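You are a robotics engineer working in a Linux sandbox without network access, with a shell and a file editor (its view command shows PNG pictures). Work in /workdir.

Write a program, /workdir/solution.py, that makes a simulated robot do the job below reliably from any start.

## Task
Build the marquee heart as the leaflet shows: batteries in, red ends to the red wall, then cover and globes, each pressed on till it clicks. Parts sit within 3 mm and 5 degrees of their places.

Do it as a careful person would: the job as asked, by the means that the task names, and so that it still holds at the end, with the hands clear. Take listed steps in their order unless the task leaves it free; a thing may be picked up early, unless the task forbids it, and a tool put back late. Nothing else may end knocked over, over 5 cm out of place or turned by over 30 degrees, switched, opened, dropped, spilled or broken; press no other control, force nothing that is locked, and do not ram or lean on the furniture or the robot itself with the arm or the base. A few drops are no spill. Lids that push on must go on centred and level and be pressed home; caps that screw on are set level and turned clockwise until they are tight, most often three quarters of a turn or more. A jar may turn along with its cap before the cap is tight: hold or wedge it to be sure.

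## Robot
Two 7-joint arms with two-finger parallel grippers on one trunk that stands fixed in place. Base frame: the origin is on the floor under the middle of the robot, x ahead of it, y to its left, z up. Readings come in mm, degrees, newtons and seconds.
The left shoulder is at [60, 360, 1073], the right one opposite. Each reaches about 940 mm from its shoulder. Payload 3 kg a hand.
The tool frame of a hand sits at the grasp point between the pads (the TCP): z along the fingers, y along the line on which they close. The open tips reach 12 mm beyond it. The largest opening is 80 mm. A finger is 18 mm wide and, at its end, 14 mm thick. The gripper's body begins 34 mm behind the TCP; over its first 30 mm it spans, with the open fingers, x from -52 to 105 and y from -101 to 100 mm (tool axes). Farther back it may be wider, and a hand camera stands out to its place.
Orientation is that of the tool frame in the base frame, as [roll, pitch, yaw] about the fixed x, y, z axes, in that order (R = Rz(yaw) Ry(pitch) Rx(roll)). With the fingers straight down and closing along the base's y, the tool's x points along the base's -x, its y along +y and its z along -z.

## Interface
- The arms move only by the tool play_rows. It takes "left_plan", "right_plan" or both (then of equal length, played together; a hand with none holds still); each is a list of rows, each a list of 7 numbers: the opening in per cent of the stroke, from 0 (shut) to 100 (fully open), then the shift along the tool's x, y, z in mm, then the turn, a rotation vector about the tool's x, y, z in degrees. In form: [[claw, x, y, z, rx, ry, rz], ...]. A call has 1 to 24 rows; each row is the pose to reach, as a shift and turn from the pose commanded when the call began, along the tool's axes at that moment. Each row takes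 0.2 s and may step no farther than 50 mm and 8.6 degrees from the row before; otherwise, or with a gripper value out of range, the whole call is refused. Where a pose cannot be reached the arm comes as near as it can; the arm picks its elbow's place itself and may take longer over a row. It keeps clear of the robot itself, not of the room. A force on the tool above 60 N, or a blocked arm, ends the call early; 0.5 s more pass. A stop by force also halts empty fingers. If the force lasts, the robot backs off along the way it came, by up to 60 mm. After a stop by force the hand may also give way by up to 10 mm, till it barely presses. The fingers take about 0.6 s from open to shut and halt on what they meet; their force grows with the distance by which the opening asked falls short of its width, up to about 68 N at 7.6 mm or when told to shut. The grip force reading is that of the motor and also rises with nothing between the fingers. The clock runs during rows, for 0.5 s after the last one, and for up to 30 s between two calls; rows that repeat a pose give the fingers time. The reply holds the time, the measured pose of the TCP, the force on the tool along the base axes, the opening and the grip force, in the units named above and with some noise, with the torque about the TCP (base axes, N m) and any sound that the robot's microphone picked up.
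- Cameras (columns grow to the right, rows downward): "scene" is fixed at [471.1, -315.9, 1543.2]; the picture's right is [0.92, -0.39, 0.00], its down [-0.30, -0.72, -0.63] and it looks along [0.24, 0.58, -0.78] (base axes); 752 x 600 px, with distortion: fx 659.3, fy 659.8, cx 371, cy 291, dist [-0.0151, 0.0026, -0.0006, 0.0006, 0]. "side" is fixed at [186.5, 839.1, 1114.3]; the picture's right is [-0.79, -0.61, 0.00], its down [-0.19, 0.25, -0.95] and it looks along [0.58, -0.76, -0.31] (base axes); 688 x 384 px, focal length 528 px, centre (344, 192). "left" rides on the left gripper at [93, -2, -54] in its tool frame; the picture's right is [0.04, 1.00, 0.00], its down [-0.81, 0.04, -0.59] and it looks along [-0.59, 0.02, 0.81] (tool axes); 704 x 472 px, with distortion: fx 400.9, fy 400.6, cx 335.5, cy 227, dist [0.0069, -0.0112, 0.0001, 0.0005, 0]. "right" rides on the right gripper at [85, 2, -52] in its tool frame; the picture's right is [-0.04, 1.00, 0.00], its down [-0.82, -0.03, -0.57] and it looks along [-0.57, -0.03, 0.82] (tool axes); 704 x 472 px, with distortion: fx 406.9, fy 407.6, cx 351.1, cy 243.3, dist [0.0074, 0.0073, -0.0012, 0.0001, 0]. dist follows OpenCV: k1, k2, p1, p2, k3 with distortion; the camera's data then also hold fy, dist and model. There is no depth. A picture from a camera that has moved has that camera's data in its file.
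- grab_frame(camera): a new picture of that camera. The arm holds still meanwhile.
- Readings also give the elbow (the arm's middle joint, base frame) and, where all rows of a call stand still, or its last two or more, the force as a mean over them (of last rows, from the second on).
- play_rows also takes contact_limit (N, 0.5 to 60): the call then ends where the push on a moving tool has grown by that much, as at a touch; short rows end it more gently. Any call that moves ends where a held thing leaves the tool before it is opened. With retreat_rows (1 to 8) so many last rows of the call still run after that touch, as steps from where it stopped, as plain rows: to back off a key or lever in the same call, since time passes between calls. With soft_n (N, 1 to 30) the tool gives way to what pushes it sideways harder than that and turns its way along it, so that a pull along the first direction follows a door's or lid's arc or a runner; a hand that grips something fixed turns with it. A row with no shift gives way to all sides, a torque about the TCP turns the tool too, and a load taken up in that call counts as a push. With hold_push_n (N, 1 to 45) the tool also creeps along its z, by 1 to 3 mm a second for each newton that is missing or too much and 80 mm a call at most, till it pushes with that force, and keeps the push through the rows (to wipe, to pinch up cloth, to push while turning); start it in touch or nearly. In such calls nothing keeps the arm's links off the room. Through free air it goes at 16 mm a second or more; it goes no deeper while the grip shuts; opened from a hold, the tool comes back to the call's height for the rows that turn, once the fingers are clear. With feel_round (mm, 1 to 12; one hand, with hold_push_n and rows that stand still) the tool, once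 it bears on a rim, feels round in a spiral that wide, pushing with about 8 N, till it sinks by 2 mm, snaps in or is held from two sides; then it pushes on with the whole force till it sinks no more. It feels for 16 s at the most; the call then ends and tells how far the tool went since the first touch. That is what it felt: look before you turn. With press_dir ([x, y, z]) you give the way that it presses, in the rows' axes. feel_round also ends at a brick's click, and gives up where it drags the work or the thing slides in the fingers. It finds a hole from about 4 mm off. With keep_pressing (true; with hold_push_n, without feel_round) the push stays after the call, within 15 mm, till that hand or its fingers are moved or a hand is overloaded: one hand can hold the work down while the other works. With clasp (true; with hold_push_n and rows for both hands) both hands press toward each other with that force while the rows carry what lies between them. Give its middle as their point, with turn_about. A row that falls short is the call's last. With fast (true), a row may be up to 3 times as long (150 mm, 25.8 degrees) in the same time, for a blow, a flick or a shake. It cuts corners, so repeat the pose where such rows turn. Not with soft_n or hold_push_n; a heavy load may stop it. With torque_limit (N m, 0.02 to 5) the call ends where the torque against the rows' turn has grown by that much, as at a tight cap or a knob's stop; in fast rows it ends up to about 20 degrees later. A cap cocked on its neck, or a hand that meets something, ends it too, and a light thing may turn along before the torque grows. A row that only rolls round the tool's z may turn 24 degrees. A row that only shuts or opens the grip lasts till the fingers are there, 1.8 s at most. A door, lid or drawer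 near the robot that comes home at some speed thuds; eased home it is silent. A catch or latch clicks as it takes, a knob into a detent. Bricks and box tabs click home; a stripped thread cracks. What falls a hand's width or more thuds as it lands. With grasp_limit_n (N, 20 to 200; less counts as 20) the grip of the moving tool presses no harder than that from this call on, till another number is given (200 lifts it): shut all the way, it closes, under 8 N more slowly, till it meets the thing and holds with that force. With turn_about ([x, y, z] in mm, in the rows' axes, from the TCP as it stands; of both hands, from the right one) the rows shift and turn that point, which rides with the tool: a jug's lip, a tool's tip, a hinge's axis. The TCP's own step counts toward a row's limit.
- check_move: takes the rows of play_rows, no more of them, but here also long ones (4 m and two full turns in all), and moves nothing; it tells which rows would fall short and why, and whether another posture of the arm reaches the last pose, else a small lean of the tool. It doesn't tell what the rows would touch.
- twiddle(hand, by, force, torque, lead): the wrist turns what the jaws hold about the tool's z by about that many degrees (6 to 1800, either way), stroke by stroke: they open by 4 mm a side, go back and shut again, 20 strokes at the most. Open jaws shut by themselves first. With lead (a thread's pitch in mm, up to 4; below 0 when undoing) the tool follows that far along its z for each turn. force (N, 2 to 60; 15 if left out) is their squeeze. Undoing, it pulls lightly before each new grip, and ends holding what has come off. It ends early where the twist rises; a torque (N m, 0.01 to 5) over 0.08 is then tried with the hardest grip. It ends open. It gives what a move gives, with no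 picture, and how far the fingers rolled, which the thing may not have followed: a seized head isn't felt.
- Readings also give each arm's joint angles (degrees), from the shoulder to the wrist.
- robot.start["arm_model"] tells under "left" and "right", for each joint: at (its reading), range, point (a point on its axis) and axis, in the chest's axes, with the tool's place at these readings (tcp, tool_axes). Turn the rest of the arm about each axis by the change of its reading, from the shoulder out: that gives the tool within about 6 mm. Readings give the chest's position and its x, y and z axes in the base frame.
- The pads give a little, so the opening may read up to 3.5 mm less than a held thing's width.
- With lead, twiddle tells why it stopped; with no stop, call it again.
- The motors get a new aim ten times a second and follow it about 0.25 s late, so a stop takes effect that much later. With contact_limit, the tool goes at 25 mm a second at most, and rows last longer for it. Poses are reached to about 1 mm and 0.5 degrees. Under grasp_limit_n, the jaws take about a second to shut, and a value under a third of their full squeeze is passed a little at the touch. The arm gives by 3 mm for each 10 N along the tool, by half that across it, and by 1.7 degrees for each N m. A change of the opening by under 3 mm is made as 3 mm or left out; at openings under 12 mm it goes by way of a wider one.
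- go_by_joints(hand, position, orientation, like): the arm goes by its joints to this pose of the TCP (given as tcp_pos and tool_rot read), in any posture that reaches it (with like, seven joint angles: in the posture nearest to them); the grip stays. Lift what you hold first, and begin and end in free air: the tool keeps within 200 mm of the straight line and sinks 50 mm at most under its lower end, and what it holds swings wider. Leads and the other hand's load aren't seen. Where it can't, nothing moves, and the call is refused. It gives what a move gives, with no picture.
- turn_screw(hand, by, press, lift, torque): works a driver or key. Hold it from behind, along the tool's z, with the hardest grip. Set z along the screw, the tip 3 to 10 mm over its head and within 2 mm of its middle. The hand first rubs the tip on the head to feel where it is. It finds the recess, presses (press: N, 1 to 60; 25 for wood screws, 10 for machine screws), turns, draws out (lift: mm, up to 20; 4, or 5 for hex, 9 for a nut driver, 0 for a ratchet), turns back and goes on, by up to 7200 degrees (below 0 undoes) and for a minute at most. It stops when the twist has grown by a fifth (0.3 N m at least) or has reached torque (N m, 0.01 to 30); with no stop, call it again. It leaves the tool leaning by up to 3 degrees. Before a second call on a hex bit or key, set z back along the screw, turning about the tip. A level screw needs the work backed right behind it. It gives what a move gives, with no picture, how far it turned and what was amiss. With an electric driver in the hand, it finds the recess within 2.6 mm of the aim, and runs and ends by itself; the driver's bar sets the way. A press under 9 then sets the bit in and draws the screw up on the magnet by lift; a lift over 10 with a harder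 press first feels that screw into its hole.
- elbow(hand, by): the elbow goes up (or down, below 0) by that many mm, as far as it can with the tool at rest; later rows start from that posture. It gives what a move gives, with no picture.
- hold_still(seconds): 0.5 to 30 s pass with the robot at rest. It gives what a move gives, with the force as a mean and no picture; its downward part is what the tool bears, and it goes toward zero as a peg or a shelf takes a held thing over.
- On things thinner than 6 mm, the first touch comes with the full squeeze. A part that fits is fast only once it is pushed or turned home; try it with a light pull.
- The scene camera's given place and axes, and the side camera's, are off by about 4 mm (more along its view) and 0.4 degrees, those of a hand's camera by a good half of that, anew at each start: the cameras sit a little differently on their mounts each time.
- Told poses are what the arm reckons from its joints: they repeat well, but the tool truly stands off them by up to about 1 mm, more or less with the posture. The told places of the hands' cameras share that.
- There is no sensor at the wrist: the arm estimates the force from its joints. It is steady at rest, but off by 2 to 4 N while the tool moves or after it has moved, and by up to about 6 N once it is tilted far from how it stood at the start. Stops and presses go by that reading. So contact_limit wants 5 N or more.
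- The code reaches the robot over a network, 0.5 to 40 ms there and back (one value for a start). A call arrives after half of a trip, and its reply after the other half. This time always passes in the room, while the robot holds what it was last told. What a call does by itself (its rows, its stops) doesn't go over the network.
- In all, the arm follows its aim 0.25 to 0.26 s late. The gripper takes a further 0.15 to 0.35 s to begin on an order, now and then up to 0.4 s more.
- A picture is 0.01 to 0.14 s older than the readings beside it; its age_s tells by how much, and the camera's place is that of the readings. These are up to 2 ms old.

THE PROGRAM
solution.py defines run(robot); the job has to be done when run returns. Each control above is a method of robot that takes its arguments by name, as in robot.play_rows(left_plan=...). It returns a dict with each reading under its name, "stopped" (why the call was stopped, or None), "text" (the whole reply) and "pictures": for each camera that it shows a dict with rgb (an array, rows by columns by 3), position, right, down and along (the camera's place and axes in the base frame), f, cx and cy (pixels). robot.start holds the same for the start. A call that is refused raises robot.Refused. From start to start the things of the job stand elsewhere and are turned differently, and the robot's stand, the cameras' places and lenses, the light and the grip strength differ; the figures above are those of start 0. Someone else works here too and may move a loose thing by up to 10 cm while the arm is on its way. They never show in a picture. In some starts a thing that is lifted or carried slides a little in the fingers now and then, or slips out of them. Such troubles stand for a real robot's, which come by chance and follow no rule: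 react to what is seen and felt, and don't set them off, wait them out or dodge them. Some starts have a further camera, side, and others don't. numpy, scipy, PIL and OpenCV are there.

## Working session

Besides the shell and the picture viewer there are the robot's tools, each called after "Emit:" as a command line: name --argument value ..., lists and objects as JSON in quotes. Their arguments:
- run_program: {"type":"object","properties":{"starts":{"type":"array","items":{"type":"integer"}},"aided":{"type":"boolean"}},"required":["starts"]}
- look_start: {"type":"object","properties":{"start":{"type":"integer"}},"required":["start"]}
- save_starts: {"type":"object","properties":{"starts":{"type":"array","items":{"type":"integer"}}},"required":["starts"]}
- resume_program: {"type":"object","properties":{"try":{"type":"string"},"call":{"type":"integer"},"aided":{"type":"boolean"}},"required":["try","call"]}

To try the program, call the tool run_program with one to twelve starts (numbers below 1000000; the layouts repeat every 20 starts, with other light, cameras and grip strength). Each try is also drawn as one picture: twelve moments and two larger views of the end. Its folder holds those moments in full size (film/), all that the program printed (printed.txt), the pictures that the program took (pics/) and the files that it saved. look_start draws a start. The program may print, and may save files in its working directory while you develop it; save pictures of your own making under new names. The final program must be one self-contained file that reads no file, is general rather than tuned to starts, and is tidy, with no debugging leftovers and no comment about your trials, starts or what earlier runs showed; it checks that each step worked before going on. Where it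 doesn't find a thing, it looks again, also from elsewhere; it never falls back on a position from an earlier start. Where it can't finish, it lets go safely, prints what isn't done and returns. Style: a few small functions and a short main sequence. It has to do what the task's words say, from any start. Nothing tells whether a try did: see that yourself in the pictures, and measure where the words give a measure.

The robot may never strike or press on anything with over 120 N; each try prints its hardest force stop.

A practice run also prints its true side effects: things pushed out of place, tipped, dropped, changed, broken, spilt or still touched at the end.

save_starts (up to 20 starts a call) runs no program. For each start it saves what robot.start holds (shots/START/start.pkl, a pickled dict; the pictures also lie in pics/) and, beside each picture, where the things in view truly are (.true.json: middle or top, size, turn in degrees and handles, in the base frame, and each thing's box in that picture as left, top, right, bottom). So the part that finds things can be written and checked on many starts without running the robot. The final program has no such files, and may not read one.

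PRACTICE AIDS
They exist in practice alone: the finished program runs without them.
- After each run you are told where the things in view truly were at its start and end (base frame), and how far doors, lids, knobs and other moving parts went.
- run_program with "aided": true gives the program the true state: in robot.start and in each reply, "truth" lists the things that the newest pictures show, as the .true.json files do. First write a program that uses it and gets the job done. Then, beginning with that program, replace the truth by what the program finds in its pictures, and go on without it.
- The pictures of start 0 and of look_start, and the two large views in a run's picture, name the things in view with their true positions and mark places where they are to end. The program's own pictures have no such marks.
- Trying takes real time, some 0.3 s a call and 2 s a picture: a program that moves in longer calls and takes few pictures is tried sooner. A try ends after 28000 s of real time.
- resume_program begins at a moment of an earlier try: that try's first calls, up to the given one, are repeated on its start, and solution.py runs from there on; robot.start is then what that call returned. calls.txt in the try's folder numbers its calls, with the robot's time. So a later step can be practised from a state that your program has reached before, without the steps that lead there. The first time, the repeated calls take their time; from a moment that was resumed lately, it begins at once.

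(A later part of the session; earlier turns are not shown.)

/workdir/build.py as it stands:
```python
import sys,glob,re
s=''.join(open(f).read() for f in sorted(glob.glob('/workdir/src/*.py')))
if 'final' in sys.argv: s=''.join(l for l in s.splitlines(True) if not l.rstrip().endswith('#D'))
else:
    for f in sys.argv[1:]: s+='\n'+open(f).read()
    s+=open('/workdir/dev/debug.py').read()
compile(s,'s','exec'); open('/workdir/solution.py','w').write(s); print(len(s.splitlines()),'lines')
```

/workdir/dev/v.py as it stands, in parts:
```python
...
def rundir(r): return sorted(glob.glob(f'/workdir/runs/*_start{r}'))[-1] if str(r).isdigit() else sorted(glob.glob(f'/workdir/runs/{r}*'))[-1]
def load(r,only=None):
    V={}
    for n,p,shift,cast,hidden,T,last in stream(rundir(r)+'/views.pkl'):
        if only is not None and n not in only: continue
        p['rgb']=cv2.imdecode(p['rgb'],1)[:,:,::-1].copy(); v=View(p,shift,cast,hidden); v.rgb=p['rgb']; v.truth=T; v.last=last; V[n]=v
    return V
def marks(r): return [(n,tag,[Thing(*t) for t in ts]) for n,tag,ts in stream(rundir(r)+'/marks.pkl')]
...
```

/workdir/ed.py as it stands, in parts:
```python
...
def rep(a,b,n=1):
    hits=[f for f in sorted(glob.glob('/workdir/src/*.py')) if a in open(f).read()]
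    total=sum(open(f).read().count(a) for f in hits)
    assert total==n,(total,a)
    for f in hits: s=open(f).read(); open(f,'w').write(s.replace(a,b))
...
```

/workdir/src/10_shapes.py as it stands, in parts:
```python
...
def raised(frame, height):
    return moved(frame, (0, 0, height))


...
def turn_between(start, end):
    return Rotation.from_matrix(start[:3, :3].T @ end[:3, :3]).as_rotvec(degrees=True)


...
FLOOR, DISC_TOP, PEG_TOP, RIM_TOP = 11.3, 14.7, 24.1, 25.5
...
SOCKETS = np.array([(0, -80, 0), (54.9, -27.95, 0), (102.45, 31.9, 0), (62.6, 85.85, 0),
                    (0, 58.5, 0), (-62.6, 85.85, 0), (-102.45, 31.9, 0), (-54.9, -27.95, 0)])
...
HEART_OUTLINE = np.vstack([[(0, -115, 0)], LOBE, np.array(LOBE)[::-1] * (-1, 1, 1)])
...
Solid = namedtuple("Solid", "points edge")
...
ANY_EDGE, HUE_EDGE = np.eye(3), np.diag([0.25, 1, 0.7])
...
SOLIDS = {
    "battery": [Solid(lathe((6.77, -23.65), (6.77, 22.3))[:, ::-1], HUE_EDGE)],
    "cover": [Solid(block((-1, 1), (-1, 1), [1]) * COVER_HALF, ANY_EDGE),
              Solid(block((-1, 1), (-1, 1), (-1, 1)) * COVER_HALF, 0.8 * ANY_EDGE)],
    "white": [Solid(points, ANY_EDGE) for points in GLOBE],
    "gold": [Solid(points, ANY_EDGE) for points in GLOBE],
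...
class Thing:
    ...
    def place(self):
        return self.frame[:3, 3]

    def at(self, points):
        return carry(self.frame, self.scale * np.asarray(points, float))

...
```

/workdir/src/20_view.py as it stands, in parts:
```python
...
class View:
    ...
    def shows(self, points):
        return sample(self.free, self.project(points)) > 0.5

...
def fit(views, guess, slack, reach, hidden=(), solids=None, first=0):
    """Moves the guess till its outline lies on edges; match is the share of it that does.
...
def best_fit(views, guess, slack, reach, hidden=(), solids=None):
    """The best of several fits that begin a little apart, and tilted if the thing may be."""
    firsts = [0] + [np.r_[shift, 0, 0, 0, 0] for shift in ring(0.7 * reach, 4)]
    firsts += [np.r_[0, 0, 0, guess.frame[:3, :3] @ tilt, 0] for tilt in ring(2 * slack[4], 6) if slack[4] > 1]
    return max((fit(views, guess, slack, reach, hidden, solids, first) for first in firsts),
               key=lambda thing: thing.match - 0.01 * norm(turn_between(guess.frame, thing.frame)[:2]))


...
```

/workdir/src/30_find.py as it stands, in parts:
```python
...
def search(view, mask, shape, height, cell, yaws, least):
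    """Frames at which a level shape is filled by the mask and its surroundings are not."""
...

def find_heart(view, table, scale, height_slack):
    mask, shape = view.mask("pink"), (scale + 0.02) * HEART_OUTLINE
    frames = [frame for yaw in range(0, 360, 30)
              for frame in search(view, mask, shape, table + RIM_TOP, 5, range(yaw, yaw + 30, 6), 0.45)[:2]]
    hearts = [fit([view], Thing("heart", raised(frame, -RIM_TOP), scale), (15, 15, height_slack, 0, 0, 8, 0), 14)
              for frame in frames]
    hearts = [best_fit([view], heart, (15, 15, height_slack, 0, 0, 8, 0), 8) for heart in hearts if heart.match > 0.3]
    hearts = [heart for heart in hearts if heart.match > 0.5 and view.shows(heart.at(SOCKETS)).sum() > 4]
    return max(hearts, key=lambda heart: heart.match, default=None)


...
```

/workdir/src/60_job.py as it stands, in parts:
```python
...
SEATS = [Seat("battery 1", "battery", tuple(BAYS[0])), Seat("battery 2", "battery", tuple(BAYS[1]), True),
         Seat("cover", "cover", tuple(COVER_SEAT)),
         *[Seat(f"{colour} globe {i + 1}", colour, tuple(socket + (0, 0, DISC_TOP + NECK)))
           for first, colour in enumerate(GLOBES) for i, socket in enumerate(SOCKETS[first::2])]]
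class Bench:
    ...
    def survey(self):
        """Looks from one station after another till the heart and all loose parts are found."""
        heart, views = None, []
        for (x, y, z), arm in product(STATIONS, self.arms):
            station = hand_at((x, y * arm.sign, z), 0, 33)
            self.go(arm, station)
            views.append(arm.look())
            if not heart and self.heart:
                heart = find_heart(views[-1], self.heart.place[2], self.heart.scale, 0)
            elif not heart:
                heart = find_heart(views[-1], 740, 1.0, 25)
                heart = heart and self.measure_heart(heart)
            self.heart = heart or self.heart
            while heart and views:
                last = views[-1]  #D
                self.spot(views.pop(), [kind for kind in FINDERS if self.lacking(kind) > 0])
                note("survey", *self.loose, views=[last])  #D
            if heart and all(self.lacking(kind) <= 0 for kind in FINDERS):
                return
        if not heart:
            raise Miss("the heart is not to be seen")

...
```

View /workdir/tmp/a.png

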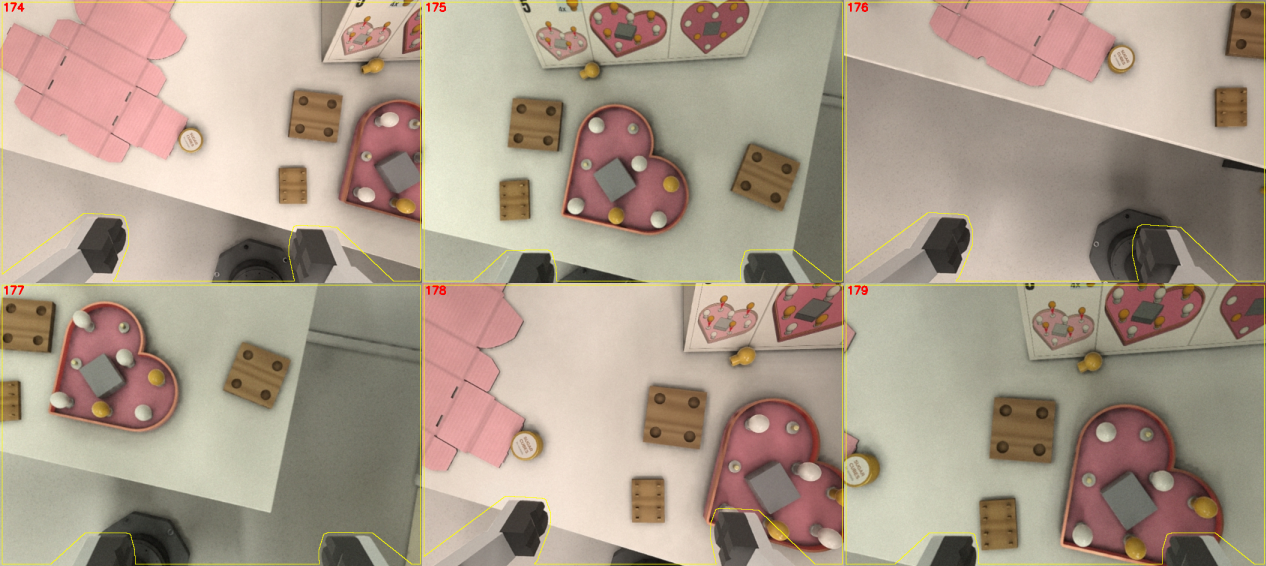

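```bash
cd /workdir && cat ed.py && python3 - <<'E'
from ed import *
rep('''def find_heart(view, table, scale, height_slack):
    mask, shape = view.mask("pink"), (scale + 0.02) * HEART_OUTLINE
    frames = [frame for yaw in range(0, 360, 30)
              for frame in search(view, mask, shape, table + RIM_TOP, 5, range(yaw, yaw + 30, 6), 0.45)[:2]]
    hearts = [fit([view], Thing("heart", raised(frame, -RIM_TOP), scale), (15, 15, height_slack, 0, 0, 8, 0), 14)
              for frame in frames]
    hearts = [best_fit([view], heart, (15, 15, height_slack, 0, 0, 8, 0), 8) for heart in hearts if heart.match > 0.3]
''','''def find_heart(view, table, scale, height_slack, filled=()):
    """The heart with parts on those seats, or None."""
    solids = [Solid(solid.points + seat.place, ANY_EDGE) for seat in filled if seat.kind != "battery"
              for solid in SOLIDS[seat.kind]] + SOLIDS["heart"]
    mask, shape, slack = view.mask("pink"), (scale + 0.02) * HEART_OUTLINE, (15, 15, height_slack, 0, 0, 8, 0)
    frames = [frame for yaw in range(0, 360, 30) for frame in
              search(view, mask, shape, table + RIM_TOP, 5, range(yaw, yaw + 30, 6), 0.45 - 0.01 * len(filled))[:2]]
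    hearts = [fit([view], Thing("heart", raised(frame, -RIM_TOP), scale), slack, 14, solids=solids) for frame in frames]
    hearts = [best_fit([view], heart, slack, 8, solids=solids) for heart in hearts if heart.match > 0.3]
''')
rep("self.heart.scale, 0)\n            elif","self.heart.scale, 0, self.done)\n            elif")
E
cat > dev/t31.py <<'E'
import sys; sys.path.insert(0,'/workdir/dev')
from v import *
import re
exec(''.join(open(f).read() for f in sorted(glob.glob('src/[456]*.py'))))
def note(*a,**k): pass
R=sys.argv[1]
L=open(rundir(R)+'/notes.txt').read().splitlines()
done={}; k=0; pics=[]
for l in L:
    if 'after snap' in l: k+=1
    for n in re.findall(r'#(\d+)',l):
        done[int(n)]=k
        if ' survey ' in l: pics.append(int(n))
pics=sorted(set(pics)); pics=[p for p in pics if p<175]+list(range(175,184))
V=load(R,pics); M=marks(R)
for n,v in V.items():
    H=([ts[0] for m,tag,ts in M if tag in('heart','measured') and m<n] or [None])[-1]
    if H is None: continue
    k=done.get(n,9)
    t=time.time(); h=find_heart(v,H.place[2],H.scale,0,SEATS[:k]); t=time.time()-t
    print(n,k,h and (float(round(h.match,2)),np.round(h.place-H.place,1),round(float(turn_between(H.frame,h.frame)[2]),1)),v.shows(H.at(SOCKETS)).sum(),round(t,1))
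E
python3 dev/t31.py 039_ | paste - - 
```

```text
import glob
def rep(a,b,n=1):
    hits=[f for f in sorted(glob.glob('/workdir/src/*.py')) if a in open(f).read()]
    total=sum(open(f).read().count(a) for f in hits)
    assert total==n,(total,a)
    for f in hits: s=open(f).read(); open(f,'w').write(s.replace(a,b))
def between(a,b,new):
    """replace from the start of a up to (not including) b"""
    f,=[f for f in sorted(glob.glob('/workdir/src/*.py')) if a in open(f).read()]
    s=open(f).read(); assert s.count(a)==1,a; i=s.index(a); j=s.index(b,i+len(a)) if b else len(s)
    open(f,'w').write(s[:i]+new+s[j:])
11 0 None 0 0.5	12 0 (0.96, array([1.6, 1.1, 0. ]), 0.0) 8 1.2
16 0 (0.97, array([-0.4, -0.1, -0. ]), 0.5) 6 1.2	25 1 (0.95, array([-0.9, -1.2,  0. ]), 0.4) 6 1.0
35 2 None 6 0.9	36 2 (0.93, array([0.4, 1. , 0. ]), 0.1) 8 1.0
53 3 None 6 1.1	54 3 (0.94, array([1.4, 1.5, 0. ]), -0.0) 8 1.3
66 4 None 6 1.2	67 4 (0.95, array([1.2, 1.4, 0. ]), -0.0) 8 1.4
77 5 None 6 1.3	78 5 (0.99, array([0.3, 1.4, 0. ]), -0.1) 8 1.2
88 6 None 6 1.5	89 6 (0.99, array([0.6, 1.3, 0. ]), 0.1) 8 1.6
102 7 None 6 1.6	103 7 (0.92, array([1.2, 0.5, 0. ]), 0.1) 8 1.4
116 8 None 6 1.7	117 8 (0.96, array([0.7, 1.2, 0. ]), 0.0) 8 1.9
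118 8 None 0 1.0	119 8 (0.89, array([1.9, 1. , 0. ]), 0.0) 8 1.9
127 8 None 6 1.7	128 8 (1.0, array([0.4, 1.3, 0. ]), 0.0) 8 2.1
129 8 None 0 1.0	130 8 (0.88, array([2.2, 1.6, 0. ]), 0.0) 8 1.6
131 8 (0.91, array([-1. ,  0.2,  0. ]), 0.4) 7 1.6	132 8 (0.96, array([-0.4,  0.8,  0. ]), 0.0) 7 0.8
133 8 None 0 1.6	134 8 (0.94, array([1.4, 1.5, 0. ]), -0.1) 7 0.6
135 8 None 6 0.9	136 8 (0.98, array([0.4, 0.8, 0. ]), -0.0) 8 1.6
145 9 None 6 1.8	146 9 (0.98, array([0.4, 1.1, 0. ]), -0.1) 8 3.5
147 9 None 0 1.0	148 9 (0.89, array([1.9, 1.2, 0. ]), -0.0) 8 1.7
149 9 (0.96, array([-1.4, -0.5,  0. ]), 0.4) 7 2.4	169 9 None 6 1.8
170 9 (1.0, array([0.5, 1.1, 0. ]), -0.1) 8 3.3	171 9 None 0 1.1
172 9 (0.89, array([2.1, 1.4, 0. ]), -0.0) 8 2.7	173 9 (0.93, array([-1.1,  0.1,  0. ]), 0.3) 8 2.0
175 9 (0.98, array([0.4, 1. , 0. ]), -0.0) 8 4.4	176 9 None 0 1.4
177 9 (0.89, array([1.9, 1.6, 0. ]), -0.0) 8 2.3	178 9 (0.92, array([-1.1, -0.2,  0. ]), 0.4) 7 2.9
179 9 (0.97, array([-0.9,  0.4,  0. ]), -0.0) 7 2.7	180 9 None 0 2.2
181 9 (0.95, array([1.1, 1.6, 0. ]), -0.1) 7 1.1	182 9 (0.95, array([-0.5,  0.9,  0. ]), 0.4) 6 1.6
183 9 (0.97, array([0.4, 0.3, 0. ]), -0.1) 8 2.2	
```

```bash
cd /workdir && python3 build.py && grep -c "let fall" solution.py; cp -r src tmp/src_run040
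```

```text
1223 lines
0
```

Emit:
run_program --starts '[238,239,242,249,250,251,252,253,254,255,256,257]'

```text
start 238: the program ran to its end; ended at 580 s after 496 calls; force stops 0; side effects: none; picture: runs/040_start238/film.png
truly, at the start (base frame, mm): battery middle [638.0, 45.0, 756.0], turned 93.0 degrees; battery middle [679.0, 47.0, 756.0], turned 93.0 degrees; battery cover middle [544.0, -409.0, 753.0], turned 162.0 degrees; white globe middle [684.0, -416.0, 767.0], turned 154.0 degrees; white globe middle [716.0, -495.0, 767.0], turned 151.0 degrees; white globe middle [843.0, 32.0, 767.0], turned -38.0 degrees; white globe middle [740.0, -440.0, 767.0], turned 80.0 degrees; gold globe middle [783.0, 37.0, 767.0], turned 37.0 degrees; gold globe middle [660.0, -472.0, 767.0], turned -74.0 degrees; gold globe middle [838.0, -28.0, 767.0], turned 22.0 degrees; gold globe middle [777.0, -23.0, 767.0], turned 143.0 degrees; battery rest middle [659.0, 46.0, 749.0], turned -87.0 degrees; globe holder middle [810.0, 4.0, 747.0], turned -95.0 degrees; marquee heart middle [697.0, -155.0, 754.0], turned -146.0 degrees; sugar tin middle [749.0, 273.0, 750.0], turned -151.0 degrees; globe holder middle [700.0, -456.0, 747.0], turned -113.0 degrees
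truly, at the end (base frame, mm): battery middle [691.0, -146.0, 764.0], turned -147.0 degrees; battery middle [707.0, -169.0, 764.0], turned -147.0 degrees; battery cover middle [699.0, -158.0, 765.0], turned -146.0 degrees; white globe middle [803.0, -123.0, 777.0], turned 169.0 degrees; white globe middle [627.0, -241.0, 777.0], turned -174.0 degrees; white globe middle [651.0, -86.0, 777.0], turned -49.0 degrees; white globe middle [730.0, -205.0, 777.0], turned 70.0 degrees; gold globe middle [634.0, -162.0, 777.0], turned 24.0 degrees; gold globe middle [800.0, -193.0, 777.0], turned -41.0 degrees; gold globe middle [728.0, -99.0, 777.0], turned -79.0 degrees; gold globe middle [692.0, -264.0, 777.0], turned 117.0 degrees; globe holder middle [700.0, -456.0, 747.0], turned -113.0 degrees; pink mailer right front ear middle [722.0, 451.0, 743.0], turned to -0.0 degrees (shut 90.0, open 0.0); pink mailer front wall middle [773.0, 555.0, 743.0], turned to 0.0 degrees (shut 90.0, open 0.0)
truly, parts that move: pink mailer right front ear turns from 90 (shut) to 0 (open) degrees: -0 at the start, -0 to -0 on the way, -0 at the end; pink mailer right inner wall turns from 90 (shut) to 0 (open) degrees: 0 at the start, 0 to 0 on the way, 0 at the end; pink mailer right wall top turns from 90 (shut) to 0 (open) degrees: 0 at the start, 0 to 0 on the way, 0 at the end; pink mailer right outer wall turns from 90 (shut) to 0 (open) degrees: -0 at the start, -0 to -0 on the way, -0 at the end; pink mailer front wall turns from 90 (shut) to 0 (open) degrees: 0 at the start, 0 to 0 on the way, 0 at the end

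start 239: the program ran to its end; ended at 719 s after 608 calls; force stops 0; side effects: none; picture: runs/040_start239/film.png
truly, at the start (base frame, mm): battery middle [641.0, 141.0, 753.0], turned -104.0 degrees; battery middle [680.0, 131.0, 753.0], turned -104.0 degrees; battery cover middle [671.0, -286.0, 749.0], turned 103.0 degrees; white globe middle [762.0, -300.0, 763.0], turned -84.0 degrees; white globe middle [803.0, 89.0, 763.0], turned -114.0 degrees; white globe middle [862.0, 100.0, 763.0], turned 67.0 degrees; white globe middle [739.0, -356.0, 763.0], turned 1.0 degrees; gold globe middle [792.0, 148.0, 763.0], turned 123.0 degrees; gold globe middle [794.0, -379.0, 763.0], turned -180.0 degrees; gold globe middle [817.0, -323.0, 763.0], turned -125.0 degrees; gold globe middle [851.0, 159.0, 763.0], turned -91.0 degrees; battery rest middle [660.0, 136.0, 746.0], turned -104.0 degrees; globe holder middle [827.0, 124.0, 744.0], turned -79.0 degrees; globe holder middle [778.0, -339.0, 744.0], turned -112.0 degrees; marquee heart middle [794.0, -49.0, 751.0], turned -129.0 degrees
truly, at the end (base frame, mm): battery middle [754.0, -53.0, 761.0], turned -129.0 degrees; battery middle [776.0, -71.0, 761.0], turned -130.0 degrees; battery cover middle [765.0, -62.0, 761.0], turned 49.0 degrees; white globe middle [720.0, -160.0, 773.0], turned -64.0 degrees; white globe middle [700.0, -7.0, 773.0], turned -124.0 degrees; white globe middle [854.0, 0.0, 773.0], turned 42.0 degrees; white globe middle [808.0, -98.0, 773.0], turned 7.0 degrees; gold globe middle [777.0, 2.0, 773.0], turned 84.0 degrees; gold globe middle [871.0, -67.0, 773.0], turned -145.0 degrees; gold globe middle [788.0, -165.0, 773.0], turned -105.0 degrees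; gold globe middle [704.0, -84.0, 773.0], turned -115.0 degrees; pink mailer right inner wall middle [767.0, 548.0, 740.0], turned to 0.0 degrees (shut 90.0, open 0.0)
truly, parts that move: pink mailer right inner wall turns from 90 (shut) to 0 (open) degrees: 0 at the start, 0 to 0 on the way, 0 at the end; pink mailer right wall top turns from 90 (shut) to 0 (open) degrees: 0 at the start, 0 to 0 on the way, 0 at the end; pink mailer right lid wing turns from 90 (shut) to 0 (open) degrees: 0 at the start, 0 to 0 on the way, 0 at the end

start 242: the program ran to its end; ended at 603 s after 509 calls; force stops 0; side effects: none; picture: runs/040_start242/film.png
truly, at the start (base frame, mm): battery middle [807.0, -447.0, 755.0], turned 134.0 degrees; battery middle [778.0, -476.0, 755.0], turned 134.0 degrees; battery cover middle [661.0, 55.0, 752.0], turned 174.0 degrees; white globe middle [793.0, 76.0, 766.0], turned -89.0 degrees; white globe middle [702.0, -412.0, 766.0], turned 117.0 degrees; white globe middle [839.0, 36.0, 766.0], turned 146.0 degrees; white globe middle [638.0, -469.0, 766.0], turned 64.0 degrees; gold globe middle [641.0, -408.0, 766.0], turned -120.0 degrees; gold globe middle [800.0, -10.0, 766.0], turned 109.0 degrees; gold globe middle [698.0, -472.0, 766.0], turned -48.0 degrees; gold globe middle [754.0, 30.0, 766.0], turned 30.0 degrees; globe holder middle [670.0, -440.0, 746.0], turned -94.0 degrees; pink mailer right front ear middle [716.0, 567.0, 742.0], turned to -0.0 degrees (shut 90.0, open 0.0); battery rest middle [793.0, -461.0, 748.0], turned 134.0 degrees; pink mailer right inner wall middle [702.0, 444.0, 742.0], turned to 0.0 degrees (shut 90.0, open 0.0); pink mailer right wall top middle [731.0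, 466.0, 742.0], turned to 0.0 degrees (shut 90.0, open 0.0)
truly, at the end (base frame, mm): battery middle [744.0, -217.0, 763.0], turned -94.0 degrees; battery middle [773.0, -218.0, 763.0], turned -93.0 degrees; battery cover middle [759.0, -218.0, 764.0], turned 87.0 degrees; white globe middle [815.0, -221.0, 776.0], turned -137.0 degrees; white globe middle [782.0, -324.0, 776.0], turned 115.0 degrees; white globe middle [673.0, -213.0, 776.0], turned 142.0 degrees; white globe middle [794.0, -114.0, 776.0], turned 75.0 degrees; gold globe middle [847.0, -158.0, 776.0], turned -108.0 degrees; gold globe middle [723.0, -272.0, 776.0], turned 75.0 degrees; gold globe middle [840.0, -287.0, 776.0], turned -22.0 degrees; gold globe middle [730.0, -159.0, 776.0], turned 12.0 degrees; globe holder middle [670.0, -440.0, 746.0], turned -94.0 degrees; pink mailer right front ear middle [716.0, 567.0, 742.0], turned to -0.0 degrees (shut 90.0, open 0.0); pink mailer right inner wall middle [702.0, 444.0, 742.0], turned to 0.0 degrees (shut 90.0, open 0.0); pink mailer right wall top middle [731.0, 466.0, 742.0], turned to 0.0 degrees (shut 90.0, open 0.0); pink mailer right outer wall middle [761.0, 487.0, 742.0], turned to -0.0 degrees (shut 90.0, open 0.0)
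truly, parts that move: pink mailer right front ear turns from 90 (shut) to 0 (open) degrees: -0 at the start, -0 to -0 on the way, -0 at the end; pink mailer right inner wall turns from 90 (shut) to 0 (open) degrees: 0 at the start, 0 to 0 on the way, 0 at the end; pink mailer right wall top turns from 90 (shut) to 0 (open) degrees: 0 at the start, 0 to 0 on the way, 0 at the end; pink mailer right outer wall turns from 90 (shut) to 0 (open) degrees: -0 at the start, -0 to -0 on the way, -0 at the end; pink mailer right back ear turns from 90 (shut) to 0 (open) degrees: 0 at the start, 0 to 0 on the way, 0 at the end; pink mailer right lid wing turns from 90 (shut) to 0 (open) degrees: 0 at the start, 0 to 0 on the way, 0 at the end

start 249: the program ran to its end; ended at 551 s after 483 calls; force stops 0; side effects: none; picture: runs/040_start249/film.png
truly, at the start (base frame, mm): battery middle [631.0, 267.0, 745.0], turned -103.0 degrees; battery middle [670.0, 258.0, 745.0], turned -103.0 degrees; battery cover middle [646.0, -261.0, 742.0], turned 153.0 degrees; white globe middle [765.0, 292.0, 756.0], turned 112.0 degrees; white globe middle [765.0, -301.0, 756.0], turned 147.0 degrees; white globe middle [822.0, 278.0, 756.0], turned 126.0 degrees; white globe middle [800.0, -226.0, 756.0], turned 61.0 degrees; gold globe middle [745.0, -246.0, 756.0], turned -73.0 degrees; gold globe middle [821.0, -281.0, 756.0], turned -78.0 degrees; gold globe middle [808.0, 221.0, 756.0], turned -141.0 degrees; gold globe middle [751.0, 235.0, 756.0], turned 10.0 degrees; battery rest middle [650.0, 263.0, 738.0], turned -103.0 degrees; globe holder middle [786.0, 257.0, 736.0], turned -104.0 degrees; marquee heart middle [714.0, 2.0, 744.0], turned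 -100.0 degrees; sugar tin middle [629.0, 420.0, 740.0], turned -73.0 degrees; globe holder middle [783.0, -264.0, 736.0], turned -70.0 degrees
truly, at the end (base frame, mm): battery middle [705.0, 4.0, 753.0], turned -101.0 degrees; battery middle [732.0, -1.0, 753.0], turned -100.0 degrees; battery cover middle [718.0, 1.0, 754.0], turned -100.0 degrees; white globe middle [764.0, 97.0, 765.0], turned 102.0 degrees; white globe middle [728.0, -105.0, 765.0], turned 168.0 degrees; white globe middle [772.0, -8.0, 765.0], turned 116.0 degrees; white globe middle [636.0, 16.0, 765.0], turned 81.0 degrees; gold globe middle [678.0, -47.0, 765.0], turned -69.0 degrees; gold globe middle [789.0, -75.0, 765.0], turned -57.0 degrees; gold globe middle [697.0, 61.0, 765.0], turned -151.0 degrees; gold globe middle [810.0, 49.0, 765.0], turned 0.0 degrees; pink mailer right outer wall middle [632.0, 634.0, 732.0], turned to -0.0 degrees (shut 90.0, open 0.0); pink mailer right wall top middle [656.0, 606.0, 732.0], turned to 0.0 degrees (shut 90.0, open 0.0); pink mailer right inner wall middle [679.0, 578.0, 732.0], turned to 0.0 degrees (shut 90.0, open 0.0); sugar tin middle [629.0, 420.0, 740.0], turned -73.0 degrees; pink mailer middle [552.0, 732.0, 732.0], turned -51.0 degrees
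truly, parts that move: pink mailer right inner wall turns from 90 (shut) to 0 (open) degrees: 0 at the start, 0 to 0 on the way, 0 at the end; pink mailer right wall top turns from 90 (shut) to 0 (open) degrees: 0 at the start, 0 to 0 on the way, 0 at the end; pink mailer right front ear turns from 90 (shut) to 0 (open) degrees: -0 at the start, -0 to -0 on the way, -0 at the end; pink mailer right outer wall turns from 90 (shut) to 0 (open) degrees: -0 at the start, -0 to -0 on the way, -0 at the end; pink mailer front wall turns from 90 (shut) to 0 (open) degrees: 0 at the start, 0 to 0 on the way, 0 at the end

start 250: the program ran to its end; ended at 684 s after 535 calls; force stops 0; side effects: none; picture: runs/040_start250/film.png
truly, at the start (base frame, mm): battery middle [630.0, -234.0, 761.0], turned 47.0 degrees; battery middle [600.0, -206.0, 761.0], turned 47.0 degrees; battery cover middle [682.0, 216.0, 757.0], turned -17.0 degrees; white globe middle [776.0, -272.0, 772.0], turned 44.0 degrees; white globe middle [767.0, 131.0, 772.0], turned -87.0 degrees; white globe middle [716.0, -261.0, 772.0], turned -88.0 degrees; white globe middle [705.0, -321.0, 772.0], turned -157.0 degrees; gold globe middle [827.0, 128.0, 772.0], turned 99.0 degrees; gold globe middle [765.0, -332.0, 772.0], turned -111.0 degrees; gold globe middle [770.0, 192.0, 772.0], turned -5.0 degrees; gold globe middle [830.0, 189.0, 772.0], turned -7.0 degrees; sugar tin middle [784.0, 353.0, 756.0], turned 100.0 degrees; globe holder middle [798.0, 160.0, 752.0], turned -93.0 degrees; battery rest middle [616.0, -221.0, 754.0], turned 47.0 degrees; globe holder middle [741.0, -296.0, 752.0], turned -100.0 degrees; marquee heart middle [755.0, -41.0, 759.0],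 turned -96.0 degrees
truly, at the end (base frame, mm): battery middle [741.0, -42.0, 769.0], turned -95.0 degrees; battery middle [770.0, -44.0, 769.0], turned -95.0 degrees; battery cover middle [756.0, -43.0, 769.0], turned -96.0 degrees; white globe middle [670.0, -35.0, 782.0], turned 54.0 degrees; white globe middle [795.0, 59.0, 782.0], turned -92.0 degrees; white globe middle [775.0, -151.0, 782.0], turned -92.0 degrees; white globe middle [812.0, -48.0, 782.0], turned -131.0 degrees; gold globe middle [846.0, 13.0, 782.0], turned 93.0 degrees; gold globe middle [834.0, -115.0, 782.0], turned -97.0 degrees; gold globe middle [729.0, 17.0, 782.0], turned -11.0 degrees; gold globe middle [718.0, -96.0, 782.0], turned -13.0 degrees; pink mailer right inner wall middle [643.0, 646.0, 747.0], turned to 0.0 degrees (shut 90.0, open 0.0); pink mailer right wall top middle [674.0, 665.0, 747.0], turned to 0.0 degrees (shut 90.0, open 0.0); pink mailer right outer wall middle [705.0, 685.0, 747.0], turned to -0.0 degrees (shut 90.0, open 0.0); pink mailer right back ear middle [763.0, 614.0, 747.0], turned to 0.0 degrees (shut 90.0, open 0.0); pink mailer right front ear middle [665.0, 768.0, 747.0], turned to -0.0 degrees (shut 90.0, open 0.0)
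truly, parts that move: pink mailer right lid wing turns from 90 (shut) to 0 (open) degrees: 0 at the start, 0 to 0 on the way, 0 at the end; pink mailer right inner wall turns from 90 (shut) to 0 (open) degrees: 0 at the start, 0 to 0 on the way, 0 at the end; pink mailer right wall top turns from 90 (shut) to 0 (open) degrees: 0 at the start, 0 to 0 on the way, 0 at the end; pink mailer right outer wall turns from 90 (shut) to 0 (open) degrees: -0 at the start, -0 to -0 on the way, -0 at the end; pink mailer right back ear turns from 90 (shut) to 0 (open) degrees: 0 at the start, 0 to 0 on the way, 0 at the end; pink mailer right front ear turns from 90 (shut) to 0 (open) degrees: -0 at the start, -0 to -0 on the way, -0 at the end
battery 2: the right hand was stopped: stopped in row 16 (right hand): the held thing left the tool; the commanded pose is now the measured one

start 251: the program ran to its end; ended at 580 s after 479 calls; force stops 0; side effects: none; picture: runs/040_start251/film.png
truly, at the start (base frame, mm): battery middle [673.0, 199.0, 753.0], turned -150.0 degrees; battery middle [693.0, 165.0, 753.0], turned -150.0 degrees; battery cover middle [589.0, -349.0, 750.0], turned -137.0 degrees; white globe middle [763.0, 124.0, 764.0], turned 96.0 degrees; white globe middle [771.0, -342.0, 764.0], turned 170.0 degrees; white globe middle [821.0, 122.0, 764.0], turned 62.0 degrees; white globe middle [820.0, 64.0, 764.0], turned -13.0 degrees; gold globe middle [713.0, -336.0, 764.0], turned -169.0 degrees; gold globe middle [707.0, -394.0, 764.0], turned -59.0 degrees; gold globe middle [762.0, 65.0, 764.0], turned 139.0 degrees; gold globe middle [765.0, -400.0, 764.0], turned -176.0 degrees; battery rest middle [682.0, 182.0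, 746.0], turned -150.0 degrees; globe holder middle [739.0, -368.0, 745.0], turned -96.0 degrees; globe holder middle [792.0, 94.0, 745.0], turned -91.0 degrees; marquee heart middle [675.0, -103.0, 752.0], turned -75.0 degrees; sugar tin middle [714.0, 371.0, 748.0], turned -72.0 degrees
truly, at the end (base frame, mm): battery middle [692.0, -98.0, 761.0], turned -75.0 degrees; battery middle [666.0, -105.0, 761.0], turned -76.0 degrees; battery cover middle [679.0, -102.0, 762.0], turned -75.0 degrees; white globe middle [599.0, -123.0, 773.0], turned 66.0 degrees; white globe middle [732.0, -193.0, 773.0], turned -175.0 degrees; white globe middle [681.0, 4.0, 773.0], turned 47.0 degrees; white globe middle [732.0, -88.0, 773.0], turned 2.0 degrees; gold globe middle [774.0, -141.0, 773.0], turned -154.0 degrees; gold globe middle [635.0, -57.0, 773.0], turned -30.0 degrees; gold globe middle [742.0, -21.0, 773.0], turned 139.0 degrees; gold globe middle [663.0, -162.0, 773.0], turned -147.0 degrees; pink mailer right front ear middle [626.0, 547.0, 740.0], turned to -0.0 degrees (shut 90.0, open 0.0); pink mailer front wall middle [654.0, 660.0, 740.0], turned to 0.0 degrees (shut 90.0, open 0.0); pink mailer right outer wall middle [712.0, 514.0, 740.0], turned to -0.0 degrees (shut 90.0, open 0.0); pink mailer right wall top middle [703.0, 478.0, 740.0], turned to 0.0 degrees (shut 90.0, open 0.0); pink mailer right inner wall middle [694.0, 443.0, 740.0], turned to 0.0 degrees (shut 90.0, open 0.0)
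truly, parts that move: pink mailer right inner wall turns from 90 (shut) to 0 (open) degrees: 0 at the start, 0 to 0 on the way, 0 at the end; pink mailer right wall top turns from 90 (shut) to 0 (open) degrees: 0 at the start, 0 to 0 on the way, 0 at the end; pink mailer right outer wall turns from 90 (shut) to 0 (open) degrees: -0 at the start, -0 to -0 on the way, -0 at the end; pink mailer right front ear turns from 90 (shut) to 0 (open) degrees: -0 at the start, -0 to -0 on the way, -0 at the end; pink mailer front wall turns from 90 (shut) to 0 (open) degrees: 0 at the start, 0 to 0 on the way, 0 at the end

start 252: the program ran to its end; ended at 487 s after 403 calls; force stops 0; side effects: none; picture: runs/040_start252/film.png
truly, at the start (base frame, mm): battery middle [649.0, -235.0, 748.0], turned 110.0 degrees; battery middle [610.0, -249.0, 748.0], turned 110.0 degrees; battery cover middle [605.0, 215.0, 744.0], turned 25.0 degrees; white globe middle [826.0, -273.0, 759.0], turned 148.0 degrees; white globe middle [805.0, 176.0, 759.0], turned 105.0 degrees; white globe middle [853.0, 249.0, 759.0], turned -12.0 degrees; white globe middle [866.0, 188.0, 759.0], turned 51.0 degrees; gold globe middle [793.0, 236.0, 759.0], turned 170.0 degrees; gold globe middle [768.0, -294.0, 759.0], turned -173.0 degrees; gold globe middle [806.0, -215.0, 759.0], turned -44.0 degrees; gold globe middle [747.0, -235.0, 759.0], turned 61.0 degrees; battery rest middle [630.0, -242.0, 740.0], turned 110.0 degrees; globe holder middle [787.0, -254.0, 739.0], turned -70.0 degrees; marquee heart middle [702.0, -32.0, 746.0], turned -101.0 degrees; globe holder middle [829.0, 212.0, 739.0], turned -79.0 degrees; sugar tin middle [691.0, 460.0, 743.0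], turned -38.0 degrees
truly, at the end (base frame, mm): battery middle [720.0, -36.0, 756.0], turned -101.0 degrees; battery middle [691.0, -31.0, 756.0], turned -101.0 degrees; battery cover middle [706.0, -34.0, 757.0], turned -101.0 degrees; white globe middle [714.0, -145.0, 769.0], turned 167.0 degrees; white globe middle [620.0, -17.0, 769.0], turned 79.0 degrees; white globe middle [762.0, -45.0, 769.0], turned -38.0 degrees; white globe middle [756.0, 66.0, 769.0], turned 40.0 degrees; gold globe middle [803.0, 14.0, 769.0], turned 159.0 degrees; gold globe middle [778.0, -115.0, 769.0], turned -154.0 degrees; gold globe middle [684.0, 29.0, 769.0], turned -39.0 degrees; gold globe middle [662.0, -84.0, 769.0], turned 80.0 degrees; pink mailer right wall top middle [580.0, 542.0, 734.0], turned to 0.0 degrees (shut 90.0, open 0.0); pink mailer right outer wall middle [603.0, 570.0, 734.0], turned to -0.0 degrees (shut 90.0, open 0.0); pink mailer right inner wall middle [556.0, 514.0, 734.0], turned to 0.0 degrees (shut 90.0, open 0.0); pink mailer right front ear middle [541.0, 637.0, 734.0], turned to -0.0 degrees (shut 90.0, open 0.0); pink mailer right back ear middle [680.0, 519.0, 734.0], turned to 0.0 degrees (shut 90.0, open 0.0)
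truly, parts that move: pink mailer right inner wall turns from 90 (shut) to 0 (open) degrees: 0 at the start, 0 to 0 on the way, 0 at the end; pink mailer right wall top turns from 90 (shut) to 0 (open) degrees: 0 at the start, 0 to 0 on the way, 0 at the end; pink mailer right back ear turns from 90 (shut) to 0 (open) degrees: 0 at the start, 0 to 0 on the way, 0 at the end; pink mailer right lid wing turns from 90 (shut) to 0 (open) degrees: 0 at the start, 0 to 0 on the way, 0 at the end; pink mailer right outer wall turns from 90 (shut) to 0 (open) degrees: -0 at the start, -0 to -0 on the way, -0 at the end; pink mailer right front ear turns from 90 (shut) to 0 (open) degrees: -0 at the start, -0 to -0 on the way, -0 at the end; pink mailer tuck flap turns from 90 (shut) to 0 (open) degrees: -0 at the start, -0 to -0 on the way, -0 at the end

start 253: the program ran to its end; ended at 455 s after 372 calls; force stops 0; side effects: none; picture: runs/040_start253/film.png
truly, at the start (base frame, mm): battery middle [580.0, 170.0, 749.0], turned 98.0 degrees; battery middle [619.0, 175.0, 749.0], turned 98.0 degrees; battery cover middle [543.0, -195.0, 746.0], turned 9.0 degrees; white globe middle [614.0, -269.0, 759.0], turned 61.0 degrees; white globe middle [672.0, -262.0, 759.0], turned -10.0 degrees; white globe middle [719.0, 221.0, 759.0], turned 128.0 degrees; white globe middle [775.0, 206.0, 759.0], turned 140.0 degrees; gold globe middle [734.0, 277.0, 759.0], turned -130.0 degrees; gold globe middle [621.0, -327.0, 759.0], turned -94.0 degrees; gold globe middle [790.0, 262.0, 759.0], turned 62.0 degrees; gold globe middle [679.0, -320.0, 759.0], turned -66.0 degrees; battery rest middle [599.0, 172.0, 742.0], turned -82.0 degrees;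 globe holder middle [754.0, 242.0, 740.0], turned -105.0 degrees; globe holder middle [646.0, -294.0, 740.0], turned -83.0 degrees; marquee heart middle [743.0, -9.0, 747.0], turned -99.0 degrees
truly, at the end (base frame, mm): battery middle [730.0, -9.0, 756.0], turned -99.0 degrees; battery middle [757.0, -13.0, 756.0], turned -99.0 degrees; battery cover middle [743.0, -11.0, 757.0], turned 81.0 degrees; white globe middle [797.0, -20.0, 769.0], turned 66.0 degrees; white globe middle [755.0, -115.0, 769.0], turned -5.0 degrees; white globe middle [787.0, 84.0, 769.0], turned 120.0 degrees; white globe middle [662.0, 2.0, 769.0], turned 131.0 degrees; gold globe middle [833.0, 37.0, 769.0], turned -154.0 degrees; gold globe middle [814.0, -85.0, 769.0], turned -73.0 degrees; gold globe middle [722.0, 47.0, 769.0], turned 38.0 degrees; gold globe middle [705.0, -60.0, 769.0], turned -44.0 degrees
truly, parts that move: pink mailer right inner wall turns from 90 (shut) to 0 (open) degrees: 0 at the start, 0 to 0 on the way, 0 at the end; pink mailer right wall top turns from 90 (shut) to 0 (open) degrees: 0 at the start, 0 to 0 on the way, 0 at the end; pink mailer right front ear turns from 90 (shut) to 0 (open) degrees: -0 at the start, -0 to -0 on the way, -0 at the end; pink mailer right outer wall turns from 90 (shut) to 0 (open) degrees: -0 at the start, -0 to -0 on the way, -0 at the end; pink mailer front wall turns from 90 (shut) to 0 (open) degrees: 0 at the start, 0 to 0 on the way, 0 at the end

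start 254: the program ran to its end; ended at 454 s after 385 calls; force stops 0; side effects: none; picture: runs/040_start254/film.png
truly, at the start (base frame, mm): battery middle [586.0, 244.0, 754.0], turned -89.0 degrees; battery middle [625.0, 245.0, 754.0], turned -89.0 degrees; battery cover middle [613.0, -159.0, 750.0], turned 8.0 degrees; white globe middle [724.0, 240.0, 764.0], turned -148.0 degrees; white globe middle [699.0, -213.0, 764.0], turned -20.0 degrees; white globe middle [799.0, 208.0, 764.0], turned 159.0 degrees; white globe middle [756.0, -210.0, 764.0], turned -86.0 degrees; gold globe middle [746.0, 186.0, 764.0], turned 121.0 degrees; gold globe middle [702.0, -270.0, 764.0], turned 123.0 degrees; gold globe middle [760.0, -267.0, 764.0], turned -86.0 degrees; gold globe middle [778.0, 261.0, 764.0], turned -96.0 degrees; pink mailer front wall middle [593.0, 705.0, 741.0], turned to 0.0 degrees (shut 90.0, open 0.0); pink mailer left front ear middle [554.0, 815.0, 741.0], turned to -0.0 degrees (shut 90.0, open 0.0); pink mailer right front ear middle [634.0, 596.0, 741.0], turned to -0.0 degrees (shut 90.0, open 0.0); pink mailer middle [680.0, 737.0, 741.0], turned -70.0 degrees; pink mailer left outer wall middle [636.0, 856.0, 741.0], turned to -0.0 degrees (shut 90.0, open 0.0)
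truly, at the end (base frame, mm): battery middle [702.0, -7.0, 761.0], turned -55.0 degrees; battery middle [723.0, 8.0, 761.0], turned -54.0 degrees; battery cover middle [713.0, 0.0, 762.0], turned -54.0 degrees; white globe middle [677.0, 98.0, 773.0], turned -157.0 degrees; white globe middle [794.0, -64.0, 773.0], turned -15.0 degrees; white globe middle [646.0, -47.0, 773.0], turned 120.0 degrees; white globe middle [756.0, 32.0, 773.0], turned -64.0 degrees; gold globe middle [656.0, 26.0, 773.0], turned 119.0 degrees; gold globe middle [814.0, -2.0, 773.0], turned 145.0 degrees; gold globe middle [719.0, -61.0, 773.0], turned -37.0 degrees; gold globe middle [742.0, 97.0, 773.0], turned -119.0 degrees; pink mailer right front ear middle [634.0, 596.0, 741.0], turned to -0.0 degrees (shut 90.0, open 0.0); pink mailer front wall middle [593.0, 705.0, 741.0], turned to 0.0 degrees (shut 90.0, open 0.0); sugar tin middle [699.0, 444.0, 749.0], turned -137.0 degrees; pink mailer right outer wall middle [723.0, 618.0, 741.0], turned to -0.0 degrees (shut 90.0, open 0.0); pink mailer right wall top middle [736.0, 583.0, 741.0], turned to 0.0 degrees (shut 90.0, open 0.0)
truly, parts that move: pink mailer front wall turns from 90 (shut) to 0 (open) degrees: 0 at the start, 0 to 0 on the way, 0 at the end; pink mailer left front ear turns from 90 (shut) to 0 (open) degrees: -0 at the start, -0 to -0 on the way, -0 at the end; pink mailer right front ear turns from 90 (shut) to 0 (open) degrees: -0 at the start, -0 to -0 on the way, -0 at the end; pink mailer left outer wall turns from 90 (shut) to 0 (open) degrees: -0 at the start, -0 to -0 on the way, -0 at the end; pink mailer right inner wall turns from 90 (shut) to 0 (open) degrees: 0 at the start, 0 to 0 on the way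, 0 at the end; pink mailer right outer wall turns from 90 (shut) to 0 (open) degrees: -0 at the start, -0 to -0 on the way, -0 at the end; pink mailer right wall top turns from 90 (shut) to 0 (open) degrees: 0 at the start, 0 to 0 on the way, 0 at the end

start 255: the program ran to its end; ended at 498 s after 405 calls; force stops 0; side effects: none; picture: runs/040_start255/film.png
truly, at the start (base frame, mm): battery middle [646.0, 303.0, 764.0], turned -115.0 degrees; battery middle [683.0, 285.0, 764.0], turned -115.0 degrees; battery cover middle [572.0, -213.0, 760.0], turned 126.0 degrees; white globe middle [782.0, 299.0, 775.0], turned -106.0 degrees; white globe middle [753.0, -192.0, 775.0], turned 42.0 degrees; white globe middle [746.0, -253.0, 775.0], turned -7.0 degrees; white globe middle [839.0, 233.0, 775.0], turned -69.0 degrees; gold globe middle [692.0, -185.0, 775.0], turned 172.0 degrees; gold globe middle [778.0, 237.0, 775.0], turned -142.0 degrees; gold globe middle [685.0, -246.0, 775.0], turned 112.0 degrees; gold globe middle [843.0, 295.0, 775.0], turned -136.0 degrees; globe holder middle [719.0, -219.0, 755.0], turned -97.0 degrees; marquee heart middle [718.0, 71.0, 762.0], turned -147.0 degrees; leaflet middle [998.0, -102.0, 881.0], turned -101.0 degrees; pink mailer left front ear middle [654.0, 811.0, 750.0], turned to -0.0 degrees (shut 90.0, open 0.0)
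truly, at the end (base frame, mm): battery middle [726.0, 53.0, 772.0], turned -147.0 degrees; battery middle [710.0, 78.0, 772.0], turned -147.0 degrees; battery cover middle [718.0, 65.0, 773.0], turned -147.0 degrees; white globe middle [824.0, 99.0, 785.0], turned -118.0 degrees; white globe middle [671.0, 139.0, 785.0], turned 62.0 degrees; white globe middle [644.0, -18.0, 785.0], turned 7.0 degrees; white globe middle [749.0, 17.0, 785.0], turned -100.0 degrees; gold globe middle [652.0, 62.0, 785.0], turned -140.0 degrees; gold globe middle [748.0, 124.0, 785.0], turned -124.0 degrees; gold globe middle [710.0, -42.0, 785.0], turned 127.0 degrees; gold globe middle [820.0, 29.0, 785.0], turned -163.0 degrees; sugar tin middle [778.0, 442.0, 759.0], turned -63.0 degrees
truly, parts that move: pink mailer left front ear turns from 90 (shut) to 0 (open) degrees: -0 at the start, -0 to -0 on the way, -0 at the end; pink mailer front wall turns from 90 (shut) to 0 (open) degrees: 0 at the start, 0 to 0 on the way, 0 at the end
cover: the part has moved

start 256: the program ran to its end; ended at 564 s after 435 calls; force stops 0; side effects: none; picture: runs/040_start256/film.png
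truly, at the start (base frame, mm): battery middle [616.0, 201.0, 751.0], turned 107.0 degrees; battery middle [654.0, 213.0, 751.0], turned 107.0 degrees; battery cover middle [564.0, -269.0, 747.0], turned -6.0 degrees; white globe middle [735.0, 240.0, 761.0], turned -73.0 degrees; white globe middle [746.0, 182.0, 761.0], turned 5.0 degrees; white globe middle [764.0, -269.0, 761.0], turned -126.0 degrees; white globe middle [803.0, 193.0, 761.0], turned -48.0 degrees; gold globe middle [793.0, 251.0, 761.0], turned -65.0 degrees; gold globe middle [767.0, -327.0, 761.0], turned -106.0 degrees; gold globe middle [823.0, -266.0, 761.0], turned -97.0 degrees; gold globe middle [826.0, -324.0, 761.0], turned 165.0 degrees; battery rest middle [636.0, 206.0, 744.0], turned -73.0 degrees; globe holder middle [795.0, -296.0, 742.0], turned -87.0 degrees; marquee heart middle [685.0, -55.0, 749.0], turned -51.0 degrees; globe holder middle [769.0, 217.0, 742.0], turned -80.0 degrees; sugar tin middle [669.0, 427.0, 746.0], turned -62.0 degrees
truly, at the end (base frame, mm): battery middle [678.0, -62.0, 758.0], turned -51.0 degrees; battery middle [699.0, -45.0, 758.0], turned -50.0 degrees; battery cover middle [689.0, -54.0, 759.0], turned -50.0 degrees; white globe middle [646.0, 43.0, 771.0], turned -93.0 degrees; white globe middle [625.0, -106.0, 771.0], turned -12.0 degrees; white globe middle [775.0, -114.0, 771.0], turned -102.0 degrees; white globe middle [731.0, -19.0, 771.0], turned -24.0 degrees; gold globe middle [793.0, 251.0, 761.0], turned -65.0 degrees; gold globe middle [767.0, -327.0, 761.0], turned -106.0 degrees; gold globe middle [823.0, -266.0, 761.0], turned -97.0 degrees; gold globe middle [826.0, -324.0, 761.0], turned 165.0 degrees; pink mailer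 right wall top middle [580.0, 562.0, 738.0], turned to 0.0 degrees (shut 90.0, open 0.0); pink mailer right inner wall middle [563.0, 530.0, 738.0], turned to 0.0 degrees (shut 90.0, open 0.0); pink mailer right outer wall middle [598.0, 594.0, 738.0], turned to -0.0 degrees (shut 90.0, open 0.0); pink mailer right front ear middle [523.0, 647.0, 738.0], turned to -0.0 degrees (shut 90.0, open 0.0); pink mailer right back ear middle [683.0, 561.0, 738.0], turned to 0.0 degrees (shut 90.0, open 0.0)
truly, parts that move: pink mailer right inner wall turns from 90 (shut) to 0 (open) degrees: 0 at the start, 0 to 0 on the way, 0 at the end; pink mailer right back ear turns from 90 (shut) to 0 (open) degrees: 0 at the start, 0 to 0 on the way, 0 at the end; pink mailer right lid wing turns from 90 (shut) to 0 (open) degrees: 0 at the start, 0 to 0 on the way, 0 at the end; pink mailer right wall top turns from 90 (shut) to 0 (open) degrees: 0 at the start, 0 to 0 on the way, 0 at the end; pink mailer right outer wall turns from 90 (shut) to 0 (open) degrees: -0 at the start, -0 to -0 on the way, -0 at the end; pink mailer right front ear turns from 90 (shut) to 0 (open) degrees: -0 at the start, -0 to -0 on the way, -0 at the end
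battery 1: the left hand was stopped: stopped in row 16 (left hand): the held thing left the tool; the commanded pose is now the measured one
gold globe 1: the part is no longer there
gold globe 1: the part is no longer there
gold globe 1: the part is no longer there
gold globe 1: the part is no longer there
gold globe 1: the part is no longer there
Not done (no way on at the gold globe 1): gold globe 1, gold globe 2, gold globe 3, gold globe 4

start 257: the program ran to its end; ended at 548 s after 466 calls; force stops 0; side effects: none; picture: runs/040_start257/film.png
truly, at the start (base frame, mm): battery middle [545.0, -314.0, 753.0], turned 87.0 degrees; battery middle [586.0, -317.0, 753.0], turned 87.0 degrees; battery cover middle [685.0, 91.0, 750.0], turned 156.0 degrees; white globe middle [681.0, -423.0, 764.0], turned 20.0 degrees; white globe middle [818.0, 48.0, 764.0], turned 172.0 degrees; white globe middle [837.0, 105.0, 764.0], turned -170.0 degrees; white globe middle [631.0, -388.0, 764.0], turned 150.0 degrees; gold globe middle [779.0, 124.0, 764.0], turned 38.0 degrees; gold globe middle [666.0, -338.0, 764.0], turned 88.0 degrees; gold globe middle [716.0, -373.0, 764.0], turned 141.0 degrees; gold globe middle [760.0, 67.0, 764.0], turned -170.0 degrees; battery rest middle [566.0, -316.0, 746.0], turned -93.0 degrees; globe holder middle [674.0, -380.0, 744.0], turned -125.0 degrees; marquee heart middle [782.0, -174.0, 752.0], turned -115.0 degrees; pink mailer left front ear middle [718.0, 692.0, 740.0], turned to -0.0 degrees (shut 90.0, open 0.0); pink mailer front wall middle [750.0, 581.0, 740.0], turned to 0.0 degrees (shut 90.0, open 0.0)
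truly, at the end (base frame, mm): battery middle [797.0, -180.0, 762.0], turned -114.0 degrees; battery middle [771.0, -168.0, 761.0], turned -115.0 degrees; battery cover middle [784.0, -174.0, 762.0], turned 64.0 degrees; white globe middle [836.0, -198.0, 774.0], turned 40.0 degrees; white globe middle [856.0, -91.0, 774.0], turned 161.0 degrees; white globe middle [706.0, -138.0, 774.0], turned 166.0 degrees; white globe middle [766.0, -282.0, 774.0], turned 155.0 degrees; gold globe middle [779.0, -109.0, 774.0], turned 13.0 degrees; gold globe middle [834.0, -269.0, 774.0], turned 94.0 degrees; gold globe middle [731.0, -212.0, 774.0], turned 147.0 degrees; gold globe middle [889.0, -152.0, 774.0], turned -180.0 degrees; pink mailer front wall middle [750.0, 581.0, 740.0], turned to 0.0 degrees (shut 90.0, open 0.0); globe holder middle [674.0, -380.0, 744.0], turned -125.0 degrees
truly, parts that move: pink mailer left front ear turns from 90 (shut) to 0 (open) degrees: -0 at the start, -0 to -0 on the way, -0 at the end; pink mailer front wall turns from 90 (shut) to 0 (open) degrees: 0 at the start, 0 to 0 on the way, 0 at the end; pink mailer right front ear turns from 90 (shut) to 0 (open) degrees: -0 at the start, -0 to -0 on the way, -0 at the end; pink mailer right inner wall turns from 90 (shut) to 0 (open) degrees: 0 at the start, 0 to 0 on the way, 0 at the end; pink mailer right wall top turns from 90 (shut) to 0 (open) degrees: 0 at the start, 0 to 0 on the way, 0 at the end
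```

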